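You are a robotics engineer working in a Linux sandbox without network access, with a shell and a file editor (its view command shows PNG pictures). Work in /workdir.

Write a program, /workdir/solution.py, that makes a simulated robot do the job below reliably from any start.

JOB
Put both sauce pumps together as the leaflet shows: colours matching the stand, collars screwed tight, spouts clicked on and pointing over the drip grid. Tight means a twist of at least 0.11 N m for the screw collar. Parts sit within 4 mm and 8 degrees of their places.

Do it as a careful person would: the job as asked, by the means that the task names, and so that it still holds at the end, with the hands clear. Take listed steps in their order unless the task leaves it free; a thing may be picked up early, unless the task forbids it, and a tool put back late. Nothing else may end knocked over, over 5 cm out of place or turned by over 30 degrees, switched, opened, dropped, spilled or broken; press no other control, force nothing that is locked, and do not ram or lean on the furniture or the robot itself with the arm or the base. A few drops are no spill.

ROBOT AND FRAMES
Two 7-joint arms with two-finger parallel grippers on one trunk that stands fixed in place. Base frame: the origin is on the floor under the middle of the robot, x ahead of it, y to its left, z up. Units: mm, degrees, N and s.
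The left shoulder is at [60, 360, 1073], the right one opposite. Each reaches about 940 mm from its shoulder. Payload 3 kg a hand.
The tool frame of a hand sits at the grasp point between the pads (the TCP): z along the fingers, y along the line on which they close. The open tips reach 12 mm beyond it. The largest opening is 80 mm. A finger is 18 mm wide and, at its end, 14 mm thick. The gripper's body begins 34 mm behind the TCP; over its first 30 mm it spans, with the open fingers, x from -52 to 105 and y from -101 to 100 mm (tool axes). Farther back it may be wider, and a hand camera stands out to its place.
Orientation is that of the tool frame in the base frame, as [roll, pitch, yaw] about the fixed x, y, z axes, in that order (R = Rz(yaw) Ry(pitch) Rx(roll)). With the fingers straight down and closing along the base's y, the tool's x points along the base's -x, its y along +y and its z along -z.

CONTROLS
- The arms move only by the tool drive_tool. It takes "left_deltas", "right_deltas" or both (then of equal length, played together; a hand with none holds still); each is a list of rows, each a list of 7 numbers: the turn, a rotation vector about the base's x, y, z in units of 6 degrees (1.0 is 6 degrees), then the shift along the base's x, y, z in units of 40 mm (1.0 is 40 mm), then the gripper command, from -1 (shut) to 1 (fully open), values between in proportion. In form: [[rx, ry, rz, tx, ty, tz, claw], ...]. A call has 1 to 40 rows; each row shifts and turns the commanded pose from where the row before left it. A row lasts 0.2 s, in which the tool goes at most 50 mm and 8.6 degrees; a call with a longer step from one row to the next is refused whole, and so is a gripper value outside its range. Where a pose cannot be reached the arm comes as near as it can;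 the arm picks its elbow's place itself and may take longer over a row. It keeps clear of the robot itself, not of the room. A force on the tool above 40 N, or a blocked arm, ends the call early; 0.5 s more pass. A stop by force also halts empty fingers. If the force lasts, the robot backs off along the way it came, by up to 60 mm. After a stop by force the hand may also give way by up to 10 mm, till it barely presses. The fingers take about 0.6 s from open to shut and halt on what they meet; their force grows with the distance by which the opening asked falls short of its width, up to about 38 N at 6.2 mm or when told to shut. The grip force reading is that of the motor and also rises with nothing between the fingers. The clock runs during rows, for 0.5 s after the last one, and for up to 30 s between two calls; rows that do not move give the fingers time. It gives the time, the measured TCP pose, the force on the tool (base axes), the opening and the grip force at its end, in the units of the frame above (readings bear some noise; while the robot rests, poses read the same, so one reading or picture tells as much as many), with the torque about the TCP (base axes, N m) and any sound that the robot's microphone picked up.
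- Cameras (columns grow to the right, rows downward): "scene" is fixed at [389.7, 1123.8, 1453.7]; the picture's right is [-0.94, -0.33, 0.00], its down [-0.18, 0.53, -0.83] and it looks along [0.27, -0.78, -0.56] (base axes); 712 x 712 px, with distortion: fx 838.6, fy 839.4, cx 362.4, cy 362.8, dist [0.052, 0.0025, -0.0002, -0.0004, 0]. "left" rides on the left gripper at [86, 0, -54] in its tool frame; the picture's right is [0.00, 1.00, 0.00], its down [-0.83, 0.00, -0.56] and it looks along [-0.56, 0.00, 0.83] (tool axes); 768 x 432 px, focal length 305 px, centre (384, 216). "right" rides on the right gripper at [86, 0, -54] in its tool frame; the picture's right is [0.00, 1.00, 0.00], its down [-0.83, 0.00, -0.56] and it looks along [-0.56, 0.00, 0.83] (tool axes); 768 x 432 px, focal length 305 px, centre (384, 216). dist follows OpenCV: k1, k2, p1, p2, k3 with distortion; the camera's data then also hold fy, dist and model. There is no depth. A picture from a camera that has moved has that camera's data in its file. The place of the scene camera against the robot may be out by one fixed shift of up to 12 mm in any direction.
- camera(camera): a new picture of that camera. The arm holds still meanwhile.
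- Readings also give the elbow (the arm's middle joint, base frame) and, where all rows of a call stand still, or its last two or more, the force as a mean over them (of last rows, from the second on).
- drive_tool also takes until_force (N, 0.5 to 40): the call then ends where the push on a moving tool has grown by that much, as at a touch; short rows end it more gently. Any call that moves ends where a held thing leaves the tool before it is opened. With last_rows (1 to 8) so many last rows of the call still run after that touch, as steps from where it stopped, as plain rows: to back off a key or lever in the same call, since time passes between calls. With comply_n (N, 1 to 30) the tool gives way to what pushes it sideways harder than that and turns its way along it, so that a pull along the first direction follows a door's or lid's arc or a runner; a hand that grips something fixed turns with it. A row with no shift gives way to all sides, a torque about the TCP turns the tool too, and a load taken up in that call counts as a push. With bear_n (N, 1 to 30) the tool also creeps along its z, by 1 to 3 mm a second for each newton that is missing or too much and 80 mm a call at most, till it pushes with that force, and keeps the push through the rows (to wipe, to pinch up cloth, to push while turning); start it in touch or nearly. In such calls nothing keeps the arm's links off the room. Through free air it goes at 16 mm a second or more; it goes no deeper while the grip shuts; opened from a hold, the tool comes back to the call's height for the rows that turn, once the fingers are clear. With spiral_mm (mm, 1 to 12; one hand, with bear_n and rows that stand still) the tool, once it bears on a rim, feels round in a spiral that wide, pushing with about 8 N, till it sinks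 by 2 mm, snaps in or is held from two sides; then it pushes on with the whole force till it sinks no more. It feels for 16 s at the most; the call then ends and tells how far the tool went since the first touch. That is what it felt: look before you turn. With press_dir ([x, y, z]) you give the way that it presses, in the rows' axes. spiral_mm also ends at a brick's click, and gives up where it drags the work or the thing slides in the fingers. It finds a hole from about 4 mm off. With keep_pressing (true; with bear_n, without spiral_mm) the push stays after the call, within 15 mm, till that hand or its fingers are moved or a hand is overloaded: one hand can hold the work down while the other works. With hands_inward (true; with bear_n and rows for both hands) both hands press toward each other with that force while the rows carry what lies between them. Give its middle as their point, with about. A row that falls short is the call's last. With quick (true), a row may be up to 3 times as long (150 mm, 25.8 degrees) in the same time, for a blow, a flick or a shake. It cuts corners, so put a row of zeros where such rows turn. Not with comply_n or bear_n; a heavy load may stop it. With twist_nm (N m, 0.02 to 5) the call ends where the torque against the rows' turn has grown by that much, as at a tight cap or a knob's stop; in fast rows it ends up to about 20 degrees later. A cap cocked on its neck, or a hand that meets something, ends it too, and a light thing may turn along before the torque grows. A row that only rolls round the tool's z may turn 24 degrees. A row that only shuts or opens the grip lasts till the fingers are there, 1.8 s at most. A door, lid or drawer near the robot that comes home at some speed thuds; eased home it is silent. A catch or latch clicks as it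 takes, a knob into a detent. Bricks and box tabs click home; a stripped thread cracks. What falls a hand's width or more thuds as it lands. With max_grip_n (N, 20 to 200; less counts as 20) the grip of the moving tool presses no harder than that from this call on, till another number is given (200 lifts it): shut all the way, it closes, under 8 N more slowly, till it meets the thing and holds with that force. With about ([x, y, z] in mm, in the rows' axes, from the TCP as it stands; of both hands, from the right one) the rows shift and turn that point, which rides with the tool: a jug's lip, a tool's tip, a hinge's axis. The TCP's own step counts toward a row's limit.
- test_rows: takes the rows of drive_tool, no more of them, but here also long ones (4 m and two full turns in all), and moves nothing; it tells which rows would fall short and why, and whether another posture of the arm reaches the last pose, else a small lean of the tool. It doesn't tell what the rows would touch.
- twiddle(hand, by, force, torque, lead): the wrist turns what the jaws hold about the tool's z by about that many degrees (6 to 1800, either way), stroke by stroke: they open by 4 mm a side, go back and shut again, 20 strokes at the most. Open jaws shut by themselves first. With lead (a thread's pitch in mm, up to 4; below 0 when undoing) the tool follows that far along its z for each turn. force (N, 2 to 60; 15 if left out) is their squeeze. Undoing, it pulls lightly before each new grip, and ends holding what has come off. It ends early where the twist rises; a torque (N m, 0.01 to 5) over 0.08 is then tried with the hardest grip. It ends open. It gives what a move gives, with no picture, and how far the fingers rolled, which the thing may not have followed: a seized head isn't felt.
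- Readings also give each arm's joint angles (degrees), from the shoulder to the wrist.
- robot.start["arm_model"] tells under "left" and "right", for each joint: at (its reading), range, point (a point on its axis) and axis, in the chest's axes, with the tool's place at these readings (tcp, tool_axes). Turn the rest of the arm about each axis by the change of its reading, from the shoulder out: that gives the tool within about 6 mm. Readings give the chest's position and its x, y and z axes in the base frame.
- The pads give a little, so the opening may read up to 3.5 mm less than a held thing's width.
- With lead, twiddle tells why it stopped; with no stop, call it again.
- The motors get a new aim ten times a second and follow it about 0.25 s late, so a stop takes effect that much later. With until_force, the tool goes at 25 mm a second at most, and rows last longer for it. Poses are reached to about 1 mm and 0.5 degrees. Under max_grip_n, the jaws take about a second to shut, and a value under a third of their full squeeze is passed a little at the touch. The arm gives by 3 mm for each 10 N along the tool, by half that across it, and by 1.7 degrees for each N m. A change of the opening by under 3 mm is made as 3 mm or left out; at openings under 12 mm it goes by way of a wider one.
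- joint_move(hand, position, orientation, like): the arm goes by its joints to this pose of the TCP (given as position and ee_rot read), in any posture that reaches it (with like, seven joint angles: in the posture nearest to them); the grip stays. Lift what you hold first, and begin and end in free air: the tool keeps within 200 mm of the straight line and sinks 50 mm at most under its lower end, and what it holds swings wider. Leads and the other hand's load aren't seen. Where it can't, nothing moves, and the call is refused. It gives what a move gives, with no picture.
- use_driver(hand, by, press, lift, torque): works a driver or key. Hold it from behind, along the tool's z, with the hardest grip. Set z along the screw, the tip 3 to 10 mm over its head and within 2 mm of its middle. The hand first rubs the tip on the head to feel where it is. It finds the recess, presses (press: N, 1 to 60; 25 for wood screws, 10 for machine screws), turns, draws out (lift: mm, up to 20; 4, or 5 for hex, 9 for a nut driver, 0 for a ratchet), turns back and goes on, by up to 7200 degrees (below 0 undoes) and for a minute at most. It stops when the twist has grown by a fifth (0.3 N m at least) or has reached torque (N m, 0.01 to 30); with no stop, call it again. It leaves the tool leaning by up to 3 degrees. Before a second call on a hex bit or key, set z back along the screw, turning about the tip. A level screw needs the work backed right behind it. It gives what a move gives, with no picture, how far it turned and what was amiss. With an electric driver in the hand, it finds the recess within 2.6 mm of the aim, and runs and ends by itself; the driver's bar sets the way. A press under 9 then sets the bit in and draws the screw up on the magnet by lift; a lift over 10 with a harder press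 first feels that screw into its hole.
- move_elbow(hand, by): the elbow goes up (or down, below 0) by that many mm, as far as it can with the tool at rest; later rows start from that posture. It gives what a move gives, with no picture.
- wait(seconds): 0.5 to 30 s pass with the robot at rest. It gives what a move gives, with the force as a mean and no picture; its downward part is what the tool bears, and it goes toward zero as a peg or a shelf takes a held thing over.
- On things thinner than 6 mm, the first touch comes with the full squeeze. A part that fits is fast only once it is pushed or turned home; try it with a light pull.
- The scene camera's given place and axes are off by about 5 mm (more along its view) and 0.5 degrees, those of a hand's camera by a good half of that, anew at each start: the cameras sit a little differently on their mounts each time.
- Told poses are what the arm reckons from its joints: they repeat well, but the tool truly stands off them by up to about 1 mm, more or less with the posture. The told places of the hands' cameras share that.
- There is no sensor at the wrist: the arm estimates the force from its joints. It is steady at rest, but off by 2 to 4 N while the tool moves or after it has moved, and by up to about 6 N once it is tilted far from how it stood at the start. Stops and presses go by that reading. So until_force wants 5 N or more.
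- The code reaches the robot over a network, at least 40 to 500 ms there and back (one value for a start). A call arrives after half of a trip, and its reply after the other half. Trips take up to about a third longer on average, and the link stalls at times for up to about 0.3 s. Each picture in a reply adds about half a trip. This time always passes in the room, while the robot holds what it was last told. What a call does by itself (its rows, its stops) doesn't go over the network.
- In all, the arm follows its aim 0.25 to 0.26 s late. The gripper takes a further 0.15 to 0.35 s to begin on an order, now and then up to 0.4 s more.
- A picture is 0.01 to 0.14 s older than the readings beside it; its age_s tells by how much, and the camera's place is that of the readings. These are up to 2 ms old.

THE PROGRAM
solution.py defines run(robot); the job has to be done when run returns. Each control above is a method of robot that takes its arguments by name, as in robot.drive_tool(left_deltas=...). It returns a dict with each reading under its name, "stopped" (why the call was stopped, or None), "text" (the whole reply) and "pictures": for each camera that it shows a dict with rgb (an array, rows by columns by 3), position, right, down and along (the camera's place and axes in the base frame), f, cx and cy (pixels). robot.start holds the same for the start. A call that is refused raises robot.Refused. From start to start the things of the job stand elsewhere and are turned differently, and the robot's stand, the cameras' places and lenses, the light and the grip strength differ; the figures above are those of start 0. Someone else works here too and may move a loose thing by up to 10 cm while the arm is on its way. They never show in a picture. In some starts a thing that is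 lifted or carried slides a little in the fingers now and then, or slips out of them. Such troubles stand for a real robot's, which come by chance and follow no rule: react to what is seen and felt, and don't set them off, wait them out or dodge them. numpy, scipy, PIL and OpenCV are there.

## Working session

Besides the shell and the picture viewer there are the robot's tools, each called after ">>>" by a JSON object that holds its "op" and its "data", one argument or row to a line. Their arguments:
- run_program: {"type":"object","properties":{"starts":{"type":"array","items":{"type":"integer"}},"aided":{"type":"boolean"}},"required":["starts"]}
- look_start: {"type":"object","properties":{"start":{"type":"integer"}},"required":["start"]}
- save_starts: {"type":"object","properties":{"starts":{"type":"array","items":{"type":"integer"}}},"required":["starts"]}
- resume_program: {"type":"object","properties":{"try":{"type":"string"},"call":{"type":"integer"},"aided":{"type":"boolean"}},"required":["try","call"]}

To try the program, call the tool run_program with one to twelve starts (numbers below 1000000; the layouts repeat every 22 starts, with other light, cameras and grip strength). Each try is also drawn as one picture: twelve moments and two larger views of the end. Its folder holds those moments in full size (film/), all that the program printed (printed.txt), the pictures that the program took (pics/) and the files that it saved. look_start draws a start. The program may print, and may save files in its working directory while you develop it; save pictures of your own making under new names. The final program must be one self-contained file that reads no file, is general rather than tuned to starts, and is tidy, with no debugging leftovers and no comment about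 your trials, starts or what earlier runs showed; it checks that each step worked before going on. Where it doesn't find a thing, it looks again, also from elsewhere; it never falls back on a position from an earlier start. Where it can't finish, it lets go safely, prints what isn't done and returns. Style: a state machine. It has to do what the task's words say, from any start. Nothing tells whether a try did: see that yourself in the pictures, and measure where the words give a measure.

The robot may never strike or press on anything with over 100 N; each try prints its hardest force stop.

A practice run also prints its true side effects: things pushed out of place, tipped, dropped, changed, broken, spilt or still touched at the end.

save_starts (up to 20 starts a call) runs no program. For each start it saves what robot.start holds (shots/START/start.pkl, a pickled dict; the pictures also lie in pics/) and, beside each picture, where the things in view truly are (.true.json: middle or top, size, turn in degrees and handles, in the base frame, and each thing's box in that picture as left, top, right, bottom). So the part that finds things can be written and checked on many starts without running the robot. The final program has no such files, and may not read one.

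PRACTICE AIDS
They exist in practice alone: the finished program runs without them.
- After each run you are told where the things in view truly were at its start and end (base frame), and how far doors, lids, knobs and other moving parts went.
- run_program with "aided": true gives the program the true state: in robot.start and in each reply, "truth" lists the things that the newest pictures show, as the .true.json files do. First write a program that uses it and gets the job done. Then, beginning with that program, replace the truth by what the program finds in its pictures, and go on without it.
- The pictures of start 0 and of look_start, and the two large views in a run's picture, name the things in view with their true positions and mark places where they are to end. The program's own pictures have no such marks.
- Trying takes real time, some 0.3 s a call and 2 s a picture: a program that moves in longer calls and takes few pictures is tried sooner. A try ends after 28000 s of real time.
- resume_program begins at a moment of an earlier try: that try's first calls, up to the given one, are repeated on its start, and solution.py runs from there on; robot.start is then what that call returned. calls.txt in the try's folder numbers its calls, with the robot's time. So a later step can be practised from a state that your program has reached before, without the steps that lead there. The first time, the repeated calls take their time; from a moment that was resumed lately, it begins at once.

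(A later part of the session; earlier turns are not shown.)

```bash
cd /workdir && ls -la . src tmp | head -100 && wc -l src/*.py dev.py
```

```text
.:
total 140
drwxr-xr-x  8 agent agent  4096 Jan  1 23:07 .
drwxr-xr-x 22 root  root   4096 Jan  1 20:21 ..
-rw-r--r--  1 agent agent   454 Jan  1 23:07 build.py
-rw-r--r--  1 agent agent  3719 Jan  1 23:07 dev.py
-rw-r--r--  1 agent agent  3667 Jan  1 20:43 devlib.py
drwxr-xr-x  2 agent agent  4096 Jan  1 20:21 pics
drwxr-xr-x 37 agent agent  4096 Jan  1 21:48 runs
drwxr-xr-x 28 agent agent  4096 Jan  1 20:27 shots
-rw-r--r--  1 agent agent 89450 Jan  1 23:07 solution.py
drwxr-xr-x  2 agent agent  4096 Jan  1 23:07 src
drwxr-xr-x  3 agent agent  4096 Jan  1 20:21 start0
drwxr-xr-x  2 agent agent  4096 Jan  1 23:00 tmp

src:
total 112
drwxr-xr-x 2 agent agent  4096 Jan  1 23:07 .
drwxr-xr-x 8 agent agent  4096 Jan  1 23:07 ..
-rw-r--r-- 1 agent agent   256 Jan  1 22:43 a_head.py
-rw-r--r-- 1 agent agent  7823 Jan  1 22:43 b_geometry.py
-rw-r--r-- 1 agent agent  2454 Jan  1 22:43 c_shapes.py
-rw-r--r-- 1 agent agent  3899 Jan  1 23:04 d_kinematics.py
-rw-r--r-- 1 agent agent 10429 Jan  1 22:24 e_views.py
-rw-r--r-- 1 agent agent 14103 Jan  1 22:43 f_finding.py
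-rw-r--r-- 1 agent agent  8112 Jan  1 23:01 g_kinds.py
-rw-r--r-- 1 agent agent 10172 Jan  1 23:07 h_planning.py
-rw-r--r-- 1 agent agent  8950 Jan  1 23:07 i_scene.py
-rw-r--r-- 1 agent agent  4742 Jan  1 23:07 j_arm.py
-rw-r--r-- 1 agent agent 14706 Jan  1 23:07 k_job.py

tmp:
total 20380
drwxr-xr-x 2 agent agent    4096 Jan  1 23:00 .
drwxr-xr-x 8 agent agent    4096 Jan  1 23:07 ..
-rw-r--r-- 1 agent agent 1313474 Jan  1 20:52 a.png
-rw-r--r-- 1 agent agent 2269271 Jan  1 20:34 b.png
-rw-r--r-- 1 agent agent    1201 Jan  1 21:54 cls.py
-rw-r--r-- 1 agent agent 7215472 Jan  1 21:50 col.pkl
-rw-r--r-- 1 agent agent    2752 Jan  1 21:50 col.py
-rw-r--r-- 1 agent agent    1297 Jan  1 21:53 col2.py
-rw-r--r-- 1 agent agent    4981 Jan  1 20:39 dims.pkl
-rw-r--r-- 1 agent agent    5689 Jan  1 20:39 dims.py
-rw-r--r-- 1 agent agent    2509 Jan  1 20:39 dims2.py
-rw-r--r-- 1 agent agent    1745 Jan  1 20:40 dims3.py
-rw-r--r-- 1 agent agent     904 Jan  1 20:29 e1.py
-rw-r--r-- 1 agent agent     949 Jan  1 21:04 e10.py
-rw-r--r-- 1 agent agent     736 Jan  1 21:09 e11.py
-rw-r--r-- 1 agent agent     989 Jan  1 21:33 e12.py
-rw-r--r-- 1 agent agent     925 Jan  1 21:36 e13.py
-rw-r--r-- 1 agent agent    1636 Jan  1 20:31 e2.py
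-rw-r--r-- 1 agent agent    1043 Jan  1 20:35 e3.py
-rw-r--r-- 1 agent agent    1844 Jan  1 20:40 e4.py
-rw-r--r-- 1 agent agent    1368 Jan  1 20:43 e5.py
-rw-r--r-- 1 agent agent     424 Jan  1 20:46 e6.py
-rw-r--r-- 1 agent agent    2104 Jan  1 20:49 e7.py
-rw-r--r-- 1 agent agent    1316 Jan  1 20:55 e8.py
-rw-r--r-- 1 agent agent     403 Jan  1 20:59 e9.py
-rw-r--r-- 1 agent agent     869 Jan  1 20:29 k.py
-rw-r--r-- 1 agent agent    1899 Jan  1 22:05 lab.py
-rw-r--r-- 1 agent agent     553 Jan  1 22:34 lay.py
-rw-r--r-- 1 agent agent 1398419 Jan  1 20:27 leaf.png
-rw-r--r-- 1 agent agent   40710 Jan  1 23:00 m.png
-rw-r--r-- 1 agent agent 2536290 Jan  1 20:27 m0.png
-rw-r--r-- 1 agent agent 2937360 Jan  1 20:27 m1.png
-rw-r--r-- 1 agent agent 2817057 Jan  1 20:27 m2.png
-rw-r--r-- 1 agent agent     622 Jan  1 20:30 mont.py
-rw-r--r-- 1 agent agent     122 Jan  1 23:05 o.txt
-rw-r--r-- 1 agent agent   11529 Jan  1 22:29 o1.txt
-rw-r--r-- 1 agent agent   11470 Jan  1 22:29 o2.txt
-rw-r--r-- 1 agent agent    2295 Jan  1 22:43 p1.py
-rw-r--r-- 1 agent agent     353 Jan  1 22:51 p1a.txt
-rw-r--r-- 1 agent agent     549 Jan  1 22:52 p1b.txt
-rw-r--r-- 1 agent agent     543 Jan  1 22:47 p1d.py
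-rw-r--r-- 1 agent agent    3301 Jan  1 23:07 p2.py
-rw-r--r-- 1 agent agent     540 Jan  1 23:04 p2a.txt
-rw-r--r-- 1 agent agent     497 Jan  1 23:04 p2b.txt
-rw-r--r-- 1 agent agent    1930 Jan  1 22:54 p3.py
-rw-r--r-- 1 agent agent     850 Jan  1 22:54 p4.py
-rw-r--r-- 1 agent agent    1544 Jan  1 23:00 p5.py
-rw-r--r-- 1 agent agent     644 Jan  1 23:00 p6.py
-rw-r--r-- 1 agent agent     578 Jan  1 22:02 r1.py
-rw-r--r-- 1 agent agent    1124 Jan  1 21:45 s1.py
-rw-r--r-- 1 agent agent    3462 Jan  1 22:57 scene0.pkl
-rw-r--r-- 1 agent agent    3462 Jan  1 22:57 scene1.pkl
-rw-r--r-- 1 agent agent    3438 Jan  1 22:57 scene10.pkl
-rw-r--r-- 1 agent agent    3438 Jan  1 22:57 scene11.pkl
-rw-r--r-- 1 agent agent    3462 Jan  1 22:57 scene12.pkl
-rw-r--r-- 1 agent agent    3462 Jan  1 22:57 scene13.pkl
-rw-r--r-- 1 agent agent    3438 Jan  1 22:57 scene14.pkl
-rw-r--r-- 1 agent agent    3462 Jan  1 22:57 scene15.pkl
-rw-r--r-- 1 agent agent    3438 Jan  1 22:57 scene16.pkl
-rw-r--r-- 1 agent agent    3462 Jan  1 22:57 scene17.pkl
-rw-r--r-- 1 agent agent    3438 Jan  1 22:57 scene18.pkl
-rw-r--r-- 1 agent agent    3462 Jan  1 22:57 scene19.pkl
-rw-r--r-- 1 agent agent    3462 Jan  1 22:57 scene2.pkl
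-rw-r--r-- 1 agent agent    3513 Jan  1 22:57 scene20.pkl
-rw-r--r-- 1 agent agent    3438 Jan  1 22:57 scene21.pkl
-rw-r--r-- 1 agent agent    3462 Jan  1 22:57 scene3.pkl
   11 src/a_head.py
  211 src/b_geometry.py
   43 src/c_shapes.py
   73 src/d_kinematics.py
  210 src/e_views.py
  292 src/f_finding.py
  134 src/g_kinds.py
  193 src/h_planning.py
  177 src/i_scene.py
  103 src/j_arm.py
  333 src/k_job.py
   68 dev.py
 1848 total
```

```bash
cd /workdir && cat src/j_arm.py src/k_job.py
```

```text
# --------------------------------------------------------------------------
# One arm with its gripper and camera
# --------------------------------------------------------------------------

TOUCH_FORCE = 6
PARKING = {"left": Pose((430, 650, 1030), turn(Z, 30) @ DOWN), "right": Pose((430, -650, 1030), turn(Z, -30) @ DOWN)}


class Arm:
    def __init__(self, robot, hand):
        self.robot, self.hand, self.reply = robot, hand, robot.start
        self.camera_in_tool = self.pose.inverse() @ camera_pose(robot.start["pictures"][hand])
        self.mount = Correction([3, 3, 5, 0.3, 0.3, 0.3])
        self.opening = WIDE_OPEN

    def reading(self, name):
        return np.array(self.reply[f"{self.hand}_{name}"], float)

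    @property
    def pose(self):
        return Pose(self.reading("position"),
                    Rotation.from_euler("xyz", self.reading("ee_rot"), degrees=True).as_matrix())

    @property
    def joints(self):
        return self.reading("joint angles")

    @property
    def gap(self):
        return float(self.reading("finger_gap"))

    def call(self, control, **arguments):
        """Gives an order; tells whether it ran to its end."""
        try:
            self.reply = control(**arguments)
        except self.robot.Refused as refusal:
            raise Setback(f"the {self.hand} arm refused an order: {refusal}") from refusal
        return not self.reply["stopped"]

    def look(self):
        picture = self.robot.camera(camera=self.hand)["pictures"][self.hand]
        return View(picture, self.mount, self.camera_in_tool, self.gap)

    def slide(self, shift, spin=np.zeros(3), step=12, **options):
        count = int(np.clip(np.ceil(max(np.linalg.norm(shift) / step, np.linalg.norm(spin) / 4)), 1, 40))
        row = np.r_[spin / count / 6, shift / count / 40, self.opening / 40 - 1].tolist()
        return self.call(self.robot.drive_tool, **{f"{self.hand}_deltas": [row] * count}, **options)

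    def move(self, target, **options):
        start = self.pose
        return self.slide(target.p - start.p, rotation_vector(target.R @ start.R.T), **options)

    def approach(self, target):
        """Moves slowly, stopping at a touch; tells whether the target was reached."""
        for _ in range(2):
            self.move(target, step=5, until_force=TOUCH_FORCE)
            log("  approach", self.pose.p - target.p, self.reading("contact_force"), self.reply["stopped"])
            if np.linalg.norm(self.pose.p - target.p) < 2:
                return True
        return False

    def grip(self, opening, force=25):
        self.opening = min(opening, WIDE_OPEN)
        self.slide(np.zeros(3), max_grip_n=force)

    def within_reach(self, pose):
        """The pose, drawn toward the shoulder as far as it takes, and the joint angles for it."""
        inward = unit((SHOULDERS[self.hand] - pose.p) * (1, 1, 0))
        for pull in range(0, 200, 10):
            joints = posture(self.hand, pose.shifted(pull * inward))
            if joints is not None:
                return pose.shifted(pull * inward), joints
        raise Setback(f"the {self.hand} arm does not reach that far")

    def travel(self, target, surroundings, load=np.zeros((0, 3))):
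        """Goes to the target over the top of all things; load holds the corners of what the hand carries."""
        points = np.vstack([finger_points(self.gap), PALM, load])
        level = CRUISE
        for _ in range(6):
            lows = [pose(points)[:, 2].min() for pose in (self.pose, target)]
            if lows[0] < level - 5:
                self.move(self.within_reach(self.pose.shifted((level - lows[0]) * Z))[0], step=20)
            end, joints = self.within_reach(target.shifted(max(level - lows[1], 0) * Z))
            room = surroundings.path_room(self.hand, self.joints, joints, points)
            if room > 10:
                break
            level = max(level, min(lows)) + 16 - room
        else:
            raise Setback(f"the {self.hand} arm finds no free way")
        angles = Rotation.from_matrix(end.R).as_euler("xyz", degrees=True)
        arrived = self.call(self.robot.joint_move, hand=self.hand, position=end.p.tolist(),
                            orientation=angles.tolist(), like=joints.tolist())
        log("  travel", self.hand, end.p, level, self.joints, np.abs(self.joints - joints).max(), self.reply["stopped"])
        if arrived and np.linalg.norm(self.pose.p - target.p) > 4:
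            arrived = self.move(target)
        if not arrived:
            raise Setback(f"the {self.hand} arm was stopped on its way")

    def park(self, surroundings):
        if np.linalg.norm(self.pose.p - PARKING[self.hand].p) > 20:
            self.travel(PARKING[self.hand], surroundings)


# --------------------------------------------------------------------------
# The job, as a state machine: each state is a method that returns the next
# --------------------------------------------------------------------------

SURVEY_HEIGHT = TABLE + 260
SURVEY = {"right": [(620, 100, 0), (620, -100, 0), (620, -300, 0), (770, -250, 0), (740, 0, 0), (700, 80, -90),
                    (750, -100, -90), (750, -290, 90), (740, -60, 90), (760, -120, 180)],
          "left": [(620, 700, 0), (770, 620, 0), (770, 380, 0), (620, 480, 0), (620, 240, 0), (750, 320, 90),
                   (720, 90, 90), (760, 330, -90), (750, 700, -90), (790, 500, 180), (790, 230, 180)]}
BACK_OFF = 25
TIGHTENING_HEIGHT, TIGHT_HEIGHT = 141, 112
THREAD_PITCH, TIGHTENING_TORQUE = 3, 0.18
CLICK_FORCE = 30
MOST_SETBACKS = 10


def backed_off(tool):
    return tool.shifted(-BACK_OFF * tool.axis)


class Job:
    def __init__(self, robot):
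        self.arms = {hand: Arm(robot, hand) for hand in HANDS}
        self.arm = self.arms["left"]
        self.scene = Scene()
        self.steps = [(kind, index) for step in LEAFLET_STEPS for index, kind in enumerate(step)]
        self.hints = {}
        self.transfer = self.held = None
        self.shunned, self.setbacks = [], 0

    def run(self):
        state = self.survey
        while state:
            log("STATE", state.__name__, self.steps[0][0].name if self.steps else "")
            try:
                state = state()
            except Setback as setback:
                print("Setback:", setback)
                log("SETBACK", setback)
                self.setbacks += 1
                state = self.recover if self.setbacks <= MOST_SETBACKS else self.give_up

    # ----- helpers

    @property
    def kind(self):
        return self.steps[0][0]

    @property
    def pump(self):
        return self.scene.pumps[self.steps[0][1]]

    def surroundings(self, without=None):
        return Surroundings(self.scene.things(without))

    def use(self, hand):
        """Makes the hand the working one, with the other out of its way."""
        if self.arm.hand != hand:
            self.arm.park(self.surroundings())
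        self.arm = self.arms[hand]

    def views_from(self, poses):
        surroundings, views = self.surroundings(), []
        if self.arm.opening < WIDE_OPEN:
            self.arm.grip(WIDE_OPEN)
        for pose in poses:
            self.arm.travel(pose, surroundings)
            views.append(self.arm.look())
        return views

    def sweep(self, stations):
        views = []
        for hand in sorted(HANDS, key=lambda each: each != self.arm.hand)[::-1]:
            self.use(hand)
            views += self.views_from(Pose((x, y, SURVEY_HEIGHT), turn(Z, yaw) @ DOWN) for x, y, yaw in stations[hand])
        return views

    def look_at(self, target, distance, count, overhead=False):
        self.use(nearest_hand(target))
        return self.views_from(viewpoints(self.arm, target, distance, count, self.surroundings(), overhead))

    def lose(self, part, reason):
        """Forgets where a part is, so that it will be sought near its last place."""
        if part in self.scene.loose:
            self.scene.loose.remove(part)
        for pump in self.scene.pumps:
            if pump.parts.get(part.kind) is part:
                del pump.parts[part.kind]
        self.hints[part.kind] = part.middle
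        raise Setback(f"the {part.kind.name} {reason}")

    def grasp(self, part, grip, tool, opening):
        """Comes down on a part, correcting the aim by two pictures, and closes the fingers on it."""
        arm, surroundings = self.arm, self.surroundings(without=part)
        part.pose = tool @ grip.pose.inverse()
        views = self.views_from([tool.shifted(hover_rise(part.kind, part.pose) * Z)])
        if not self.scene.refine(part, views):
            self.lose(part, "is no longer where it was")
        arm.opening = opening
        arm.move(backed_off(surroundings.lifted(part.pose @ grip.pose, opening)).shifted(22 * Z))
        if not self.scene.refine(part, views + [arm.look()]):
            self.lose(part, "is no longer where it was")
        tool = surroundings.lifted(part.pose @ grip.pose, opening)
        if not (arm.approach(backed_off(tool)) and arm.approach(tool.shifted(-6 * tool.axis)) and arm.approach(tool)):
            self.shunned.append((arm.hand, tool.R))
            self.lose(part, "could not be reached")
        arm.grip(0, 200 if part.kind in SPOUTS else 25)
        log("closed", arm.gap, grip.width)
        if not -4.5 < arm.gap - grip.width < 2.5:
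            arm.grip(opening)
            self.shunned.append((arm.hand, tool.R))
            self.lose(part, "was not gripped as planned")
        held = arm.pose.inverse() @ part.pose
        pinch = held @ grip.pose
        self.held = held.turned(align(pinch.R[:, 1], Y), pinch.p).shifted(-pinch.p[1] * Y)

    def load(self):
        return self.held(self.transfer.part.shape.corners)

    def feel_load(self):
        part = self.transfer.part
        part.pose = self.arm.pose @ self.held
        if self.arm.gap < self.transfer.grip.width - 5:
            self.held = None
            self.lose(part, "slipped out of the fingers")

    def see_load(self):
        """Takes a picture and checks in it how the part sits in the fingers."""
        self.feel_load()
        part, view = self.transfer.part, self.arm.look()
        part.pose = view.tool @ self.held
        log("load", LoadProbe(part, view, self.held, self.scene.things()))
        return view

    def actual_grip(self):
        return self.transfer.grip._replace(pose=self.held.inverse())

    def tool_for(self, target):
        """The tool's pose that brings the held part to an upright target by the least turn."""
        rotation = (self.arm.pose @ self.held).R
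        rotation = align(rotation[:, 2], Z) @ rotation
        if self.kind.period:
            fold = 360 / self.kind.period
            rotation = turn(Z, wrap(fold * (heading(target.R[:, 0]) - heading(rotation[:, 0]))) / fold) @ rotation
        return Pose(target.p, rotation) @ self.held.inverse()

    def let_go(self, opening):
        part = self.transfer.part
        part.pose = self.arm.pose @ self.held
        self.arm.grip(opening)
        self.held = None
        self.arm.move(backed_off(self.arm.pose), step=6)
        self.arm.slide(25 * Z)

    # ----- states

    def survey(self):
        self.arms["right"].opening = WIDE_OPEN
        views = self.sweep(SURVEY)
        self.scene.furnish(views)
        for kind in SEARCH_ORDER:
            hint = self.scene.find(kind, views)
            if self.scene.missing(kind):
                self.hints[kind] = hint
        return self.choose

    def search(self):
        kind, place = self.hints.popitem()
        views = []
        if place is not None:
            views = self.look_at(np.append(place[:2], MAT), 290, 3)
            self.scene.find(kind, views)
        if self.scene.missing(kind):
            self.scene.find(kind, views + self.sweep(SURVEY))
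        return self.choose

    def choose(self):
        scene = self.scene
        if self.hints:
            return self.search
        if not self.steps:
            return self.finish
        parts = [part for part in scene.loose if part.kind is self.kind]
        if not parts:
            self.hints[self.kind] = None
            raise Setback(f"no {self.kind.name} is to be found")
        early = [part for part in scene.loose if self.kind in JARS and part.kind not in JARS and scene.hemmed_in(part)]
        for plans in ((scene.plan_aside(part, self.shunned) for part in early),
                      (scene.plan(part, self.pump, self.shunned) for part in parts),
                      (scene.plan_aside(other, self.shunned) for part in parts for other in scene.blockers(part))):
            self.transfer = min((plan for plan in plans if np.isfinite(plan.cost)), key=lambda plan: plan.cost, default=None)
            if self.transfer:
                log("plan", self.transfer.part, self.transfer.hand, self.transfer.cost, self.transfer.grip.pose.p, angle_between(-self.transfer.grip.pose.axis, Z), self.transfer.opening, self.transfer.stopover and self.transfer.stopover.p)
                return self.pick
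        self.lose(parts[0], "can't be taken where it lies")

    def pick(self):
        _, part, hand, grip, tool, opening, stopover = self.transfer
        self.use(hand)
        self.grasp(part, grip, tool, opening)
        self.scene.loose.remove(part)
        self.see_load()
        rise = hover_rise(part.kind, part.pose)
        self.arm.slide(12 * Z, step=6)
        self.arm.slide((rise - 12) * Z, step=18)
        self.feel_load()
        return self.put_aside if stopover else self.fit_part

    def put_aside(self):
        arm, part, surroundings = self.arm, self.transfer.part, self.surroundings()
        choices = [self.transfer.stopover] if self.transfer.stopover else stopovers(part.kind, surroundings, self.scene.table)
        holds = min((Holds(part.kind, [self.actual_grip()], pose, surroundings) for pose in choices),
                    key=lambda each: each.cost(arm.hand), default=None)
        if holds is None or not np.isfinite(holds.cost(arm.hand)):
            self.transfer = self.transfer._replace(stopover=None)
            raise Setback(f"the {part.kind.name} can't be put down there")
        tool, opening = holds.choice(arm.hand)
        arm.travel(tool.shifted(hover_rise(part.kind, holds.pose) * Z), surroundings, self.load())
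        self.see_load()
        arm.move(tool.shifted(25 * Z))
        arm.approach(tool.shifted(6 * Z))
        self.feel_load()
        arm.slide(-14 * Z, step=3, until_force=TOUCH_FORCE)
        log("put down", arm.pose.p - tool.p, arm.reading("contact_force"), arm.reply["stopped"])
        self.let_go(opening)
        part.settle(self.scene.ground())
        self.scene.loose.append(part)
        return self.choose

    def fit_part(self):
        arm, kind, pump, part = self.arm, self.kind, self.pump, self.transfer.part
        surroundings = self.surroundings()
        holds = min(seatings(kind, [self.actual_grip()], pump.seat(kind.release), surroundings),
                    key=lambda each: each.cost(arm.hand))
        if not np.isfinite(holds.cost(arm.hand)):
            return self.put_aside
        tool, opening = holds.choice(arm.hand)
        swivel = pump.seat(kind.release).inverse() @ holds.pose
        arm.travel(tool.shifted(hover_rise(kind, holds.pose) * Z), surroundings, self.load())
        for height in (28, 10):
            view = self.see_load()
            if not self.scene.track([view], [part]):
                raise Setback("the stand is no longer where it was")
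            log("aim", part, view)
            arm.approach(self.tool_for(pump.mouth(kind.entry + height) @ swivel))
        arm.approach(self.tool_for(pump.mouth(kind.entry + 3) @ swivel))
        self.feel_load()
        depth = kind.entry - kind.release
        path = [pump.mouth(kind.entry + 3).p, pump.mouth(kind.entry - 0.45 * depth).p,
                pump.seat(kind.entry - 0.85 * depth).p, pump.seat(kind.release - (0 if kind.hidden else 6)).p]
        for start, end in zip(path, path[1:]):
            if not arm.slide(end - start, step=4, until_force=TOUCH_FORCE):
                break
        short = (arm.pose @ self.held).p[2] - pump.seat(kind.release).p[2]
        log("inserted", short, arm.reading("contact_force"), arm.reply["stopped"])
        if short > 2.5:
            arm.slide((depth + 30 - short) * Z, step=8)
            raise Setback(f"the {kind.name} did not go in")
        if kind in SPOUTS:
            arm.slide(-18 * Z, step=2, until_force=CLICK_FORCE)
            log("pressed", (arm.pose @ self.held).p[2], arm.reading("contact_force"), [line for line in arm.reply["text"].split("\n") if "heard" in line])
            arm.slide(12 * Z, step=4) if False else None
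        self.let_go(opening)
        pump.parts[kind] = part
        return self.inspect

    def inspect(self):
        kind, pump = self.kind, self.pump
        part = pump.parts[kind]
        if kind.hidden:
            views = self.look_at(top_of(pump.parts[BARRELS]), 125, 1, overhead=True)
            self.scene.track(views)
            log("bore", kind.name, views[0].project(pump.seat(64).p), views[0])
            return self.advance
        views = self.look_at(top_of(part), 170, 2)
        self.scene.track(views)
        fit([Freedom([part], (1.5, 1.5, 1.5, 3, 3, 2))], views, self.scene.things(), (6, 4, 3, 2))
        support = edge_support(part, views, self.scene.things())
        log("inspect", part, support, pump.seat(kind.release).local(part.pose.p), *views)
        if kind is COLLARS and not self.tight:
            return self.tighten
        return self.advance

    tight = False

    def tighten(self):
        pump = self.pump
        place = pump.seat(TIGHTENING_HEIGHT).p
        self.use(nearest_hand(place))
        arm = self.arm
        tool = upright_tool(arm.hand, place)
        self.scene.track(self.views_from([tool.shifted(-55 * tool.axis)]))
        arm.opening = 52
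        for _ in range(6):
            if not arm.approach(Pose(pump.seat(TIGHTENING_HEIGHT).p, align(arm.pose.axis, tool.axis) @ arm.pose.R)):
                raise Setback("the collar could not be reached")
            arm.call(arm.robot.twiddle, hand=arm.hand, by=360, force=20, torque=TIGHTENING_TORQUE, lead=THREAD_PITCH)
            log("twiddle", arm.pose.p - pump.seat(TIGHTENING_HEIGHT).p, arm.joints, arm.gap, arm.reply["stopped"], [line for line in arm.reply["text"].split("\n") if not line.startswith(("left", "right", "chest", "clock"))])
            if "torque asked" in arm.reply["text"]:
                break
        arm.slide(50 * Z)
        collar = pump.parts[COLLARS]
        collar.pose = pump.seat(TIGHT_HEIGHT)
        self.tight = True
        return self.inspect

    def advance(self):
        self.steps.pop(0)
        self.shunned, self.setbacks, self.tight = [], 0, False
        return self.choose

    def recover(self):
        if self.held is not None:
            self.feel_load()
            return self.put_aside if self.transfer.stopover or self.setbacks % 3 == 0 else self.fit_part
        if self.arm.opening == 0:
            self.arm.grip(30)
        return self.choose if self.scene.stand else self.survey

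    def give_up(self):
        print("Not done:", ", ".join(kind.name for kind, _ in self.steps))
        return None

    def finish(self):
        self.arm.park(self.surroundings())
        print("Both pumps are put together.")
        return None


def run(robot):
    Job(robot).run()
```

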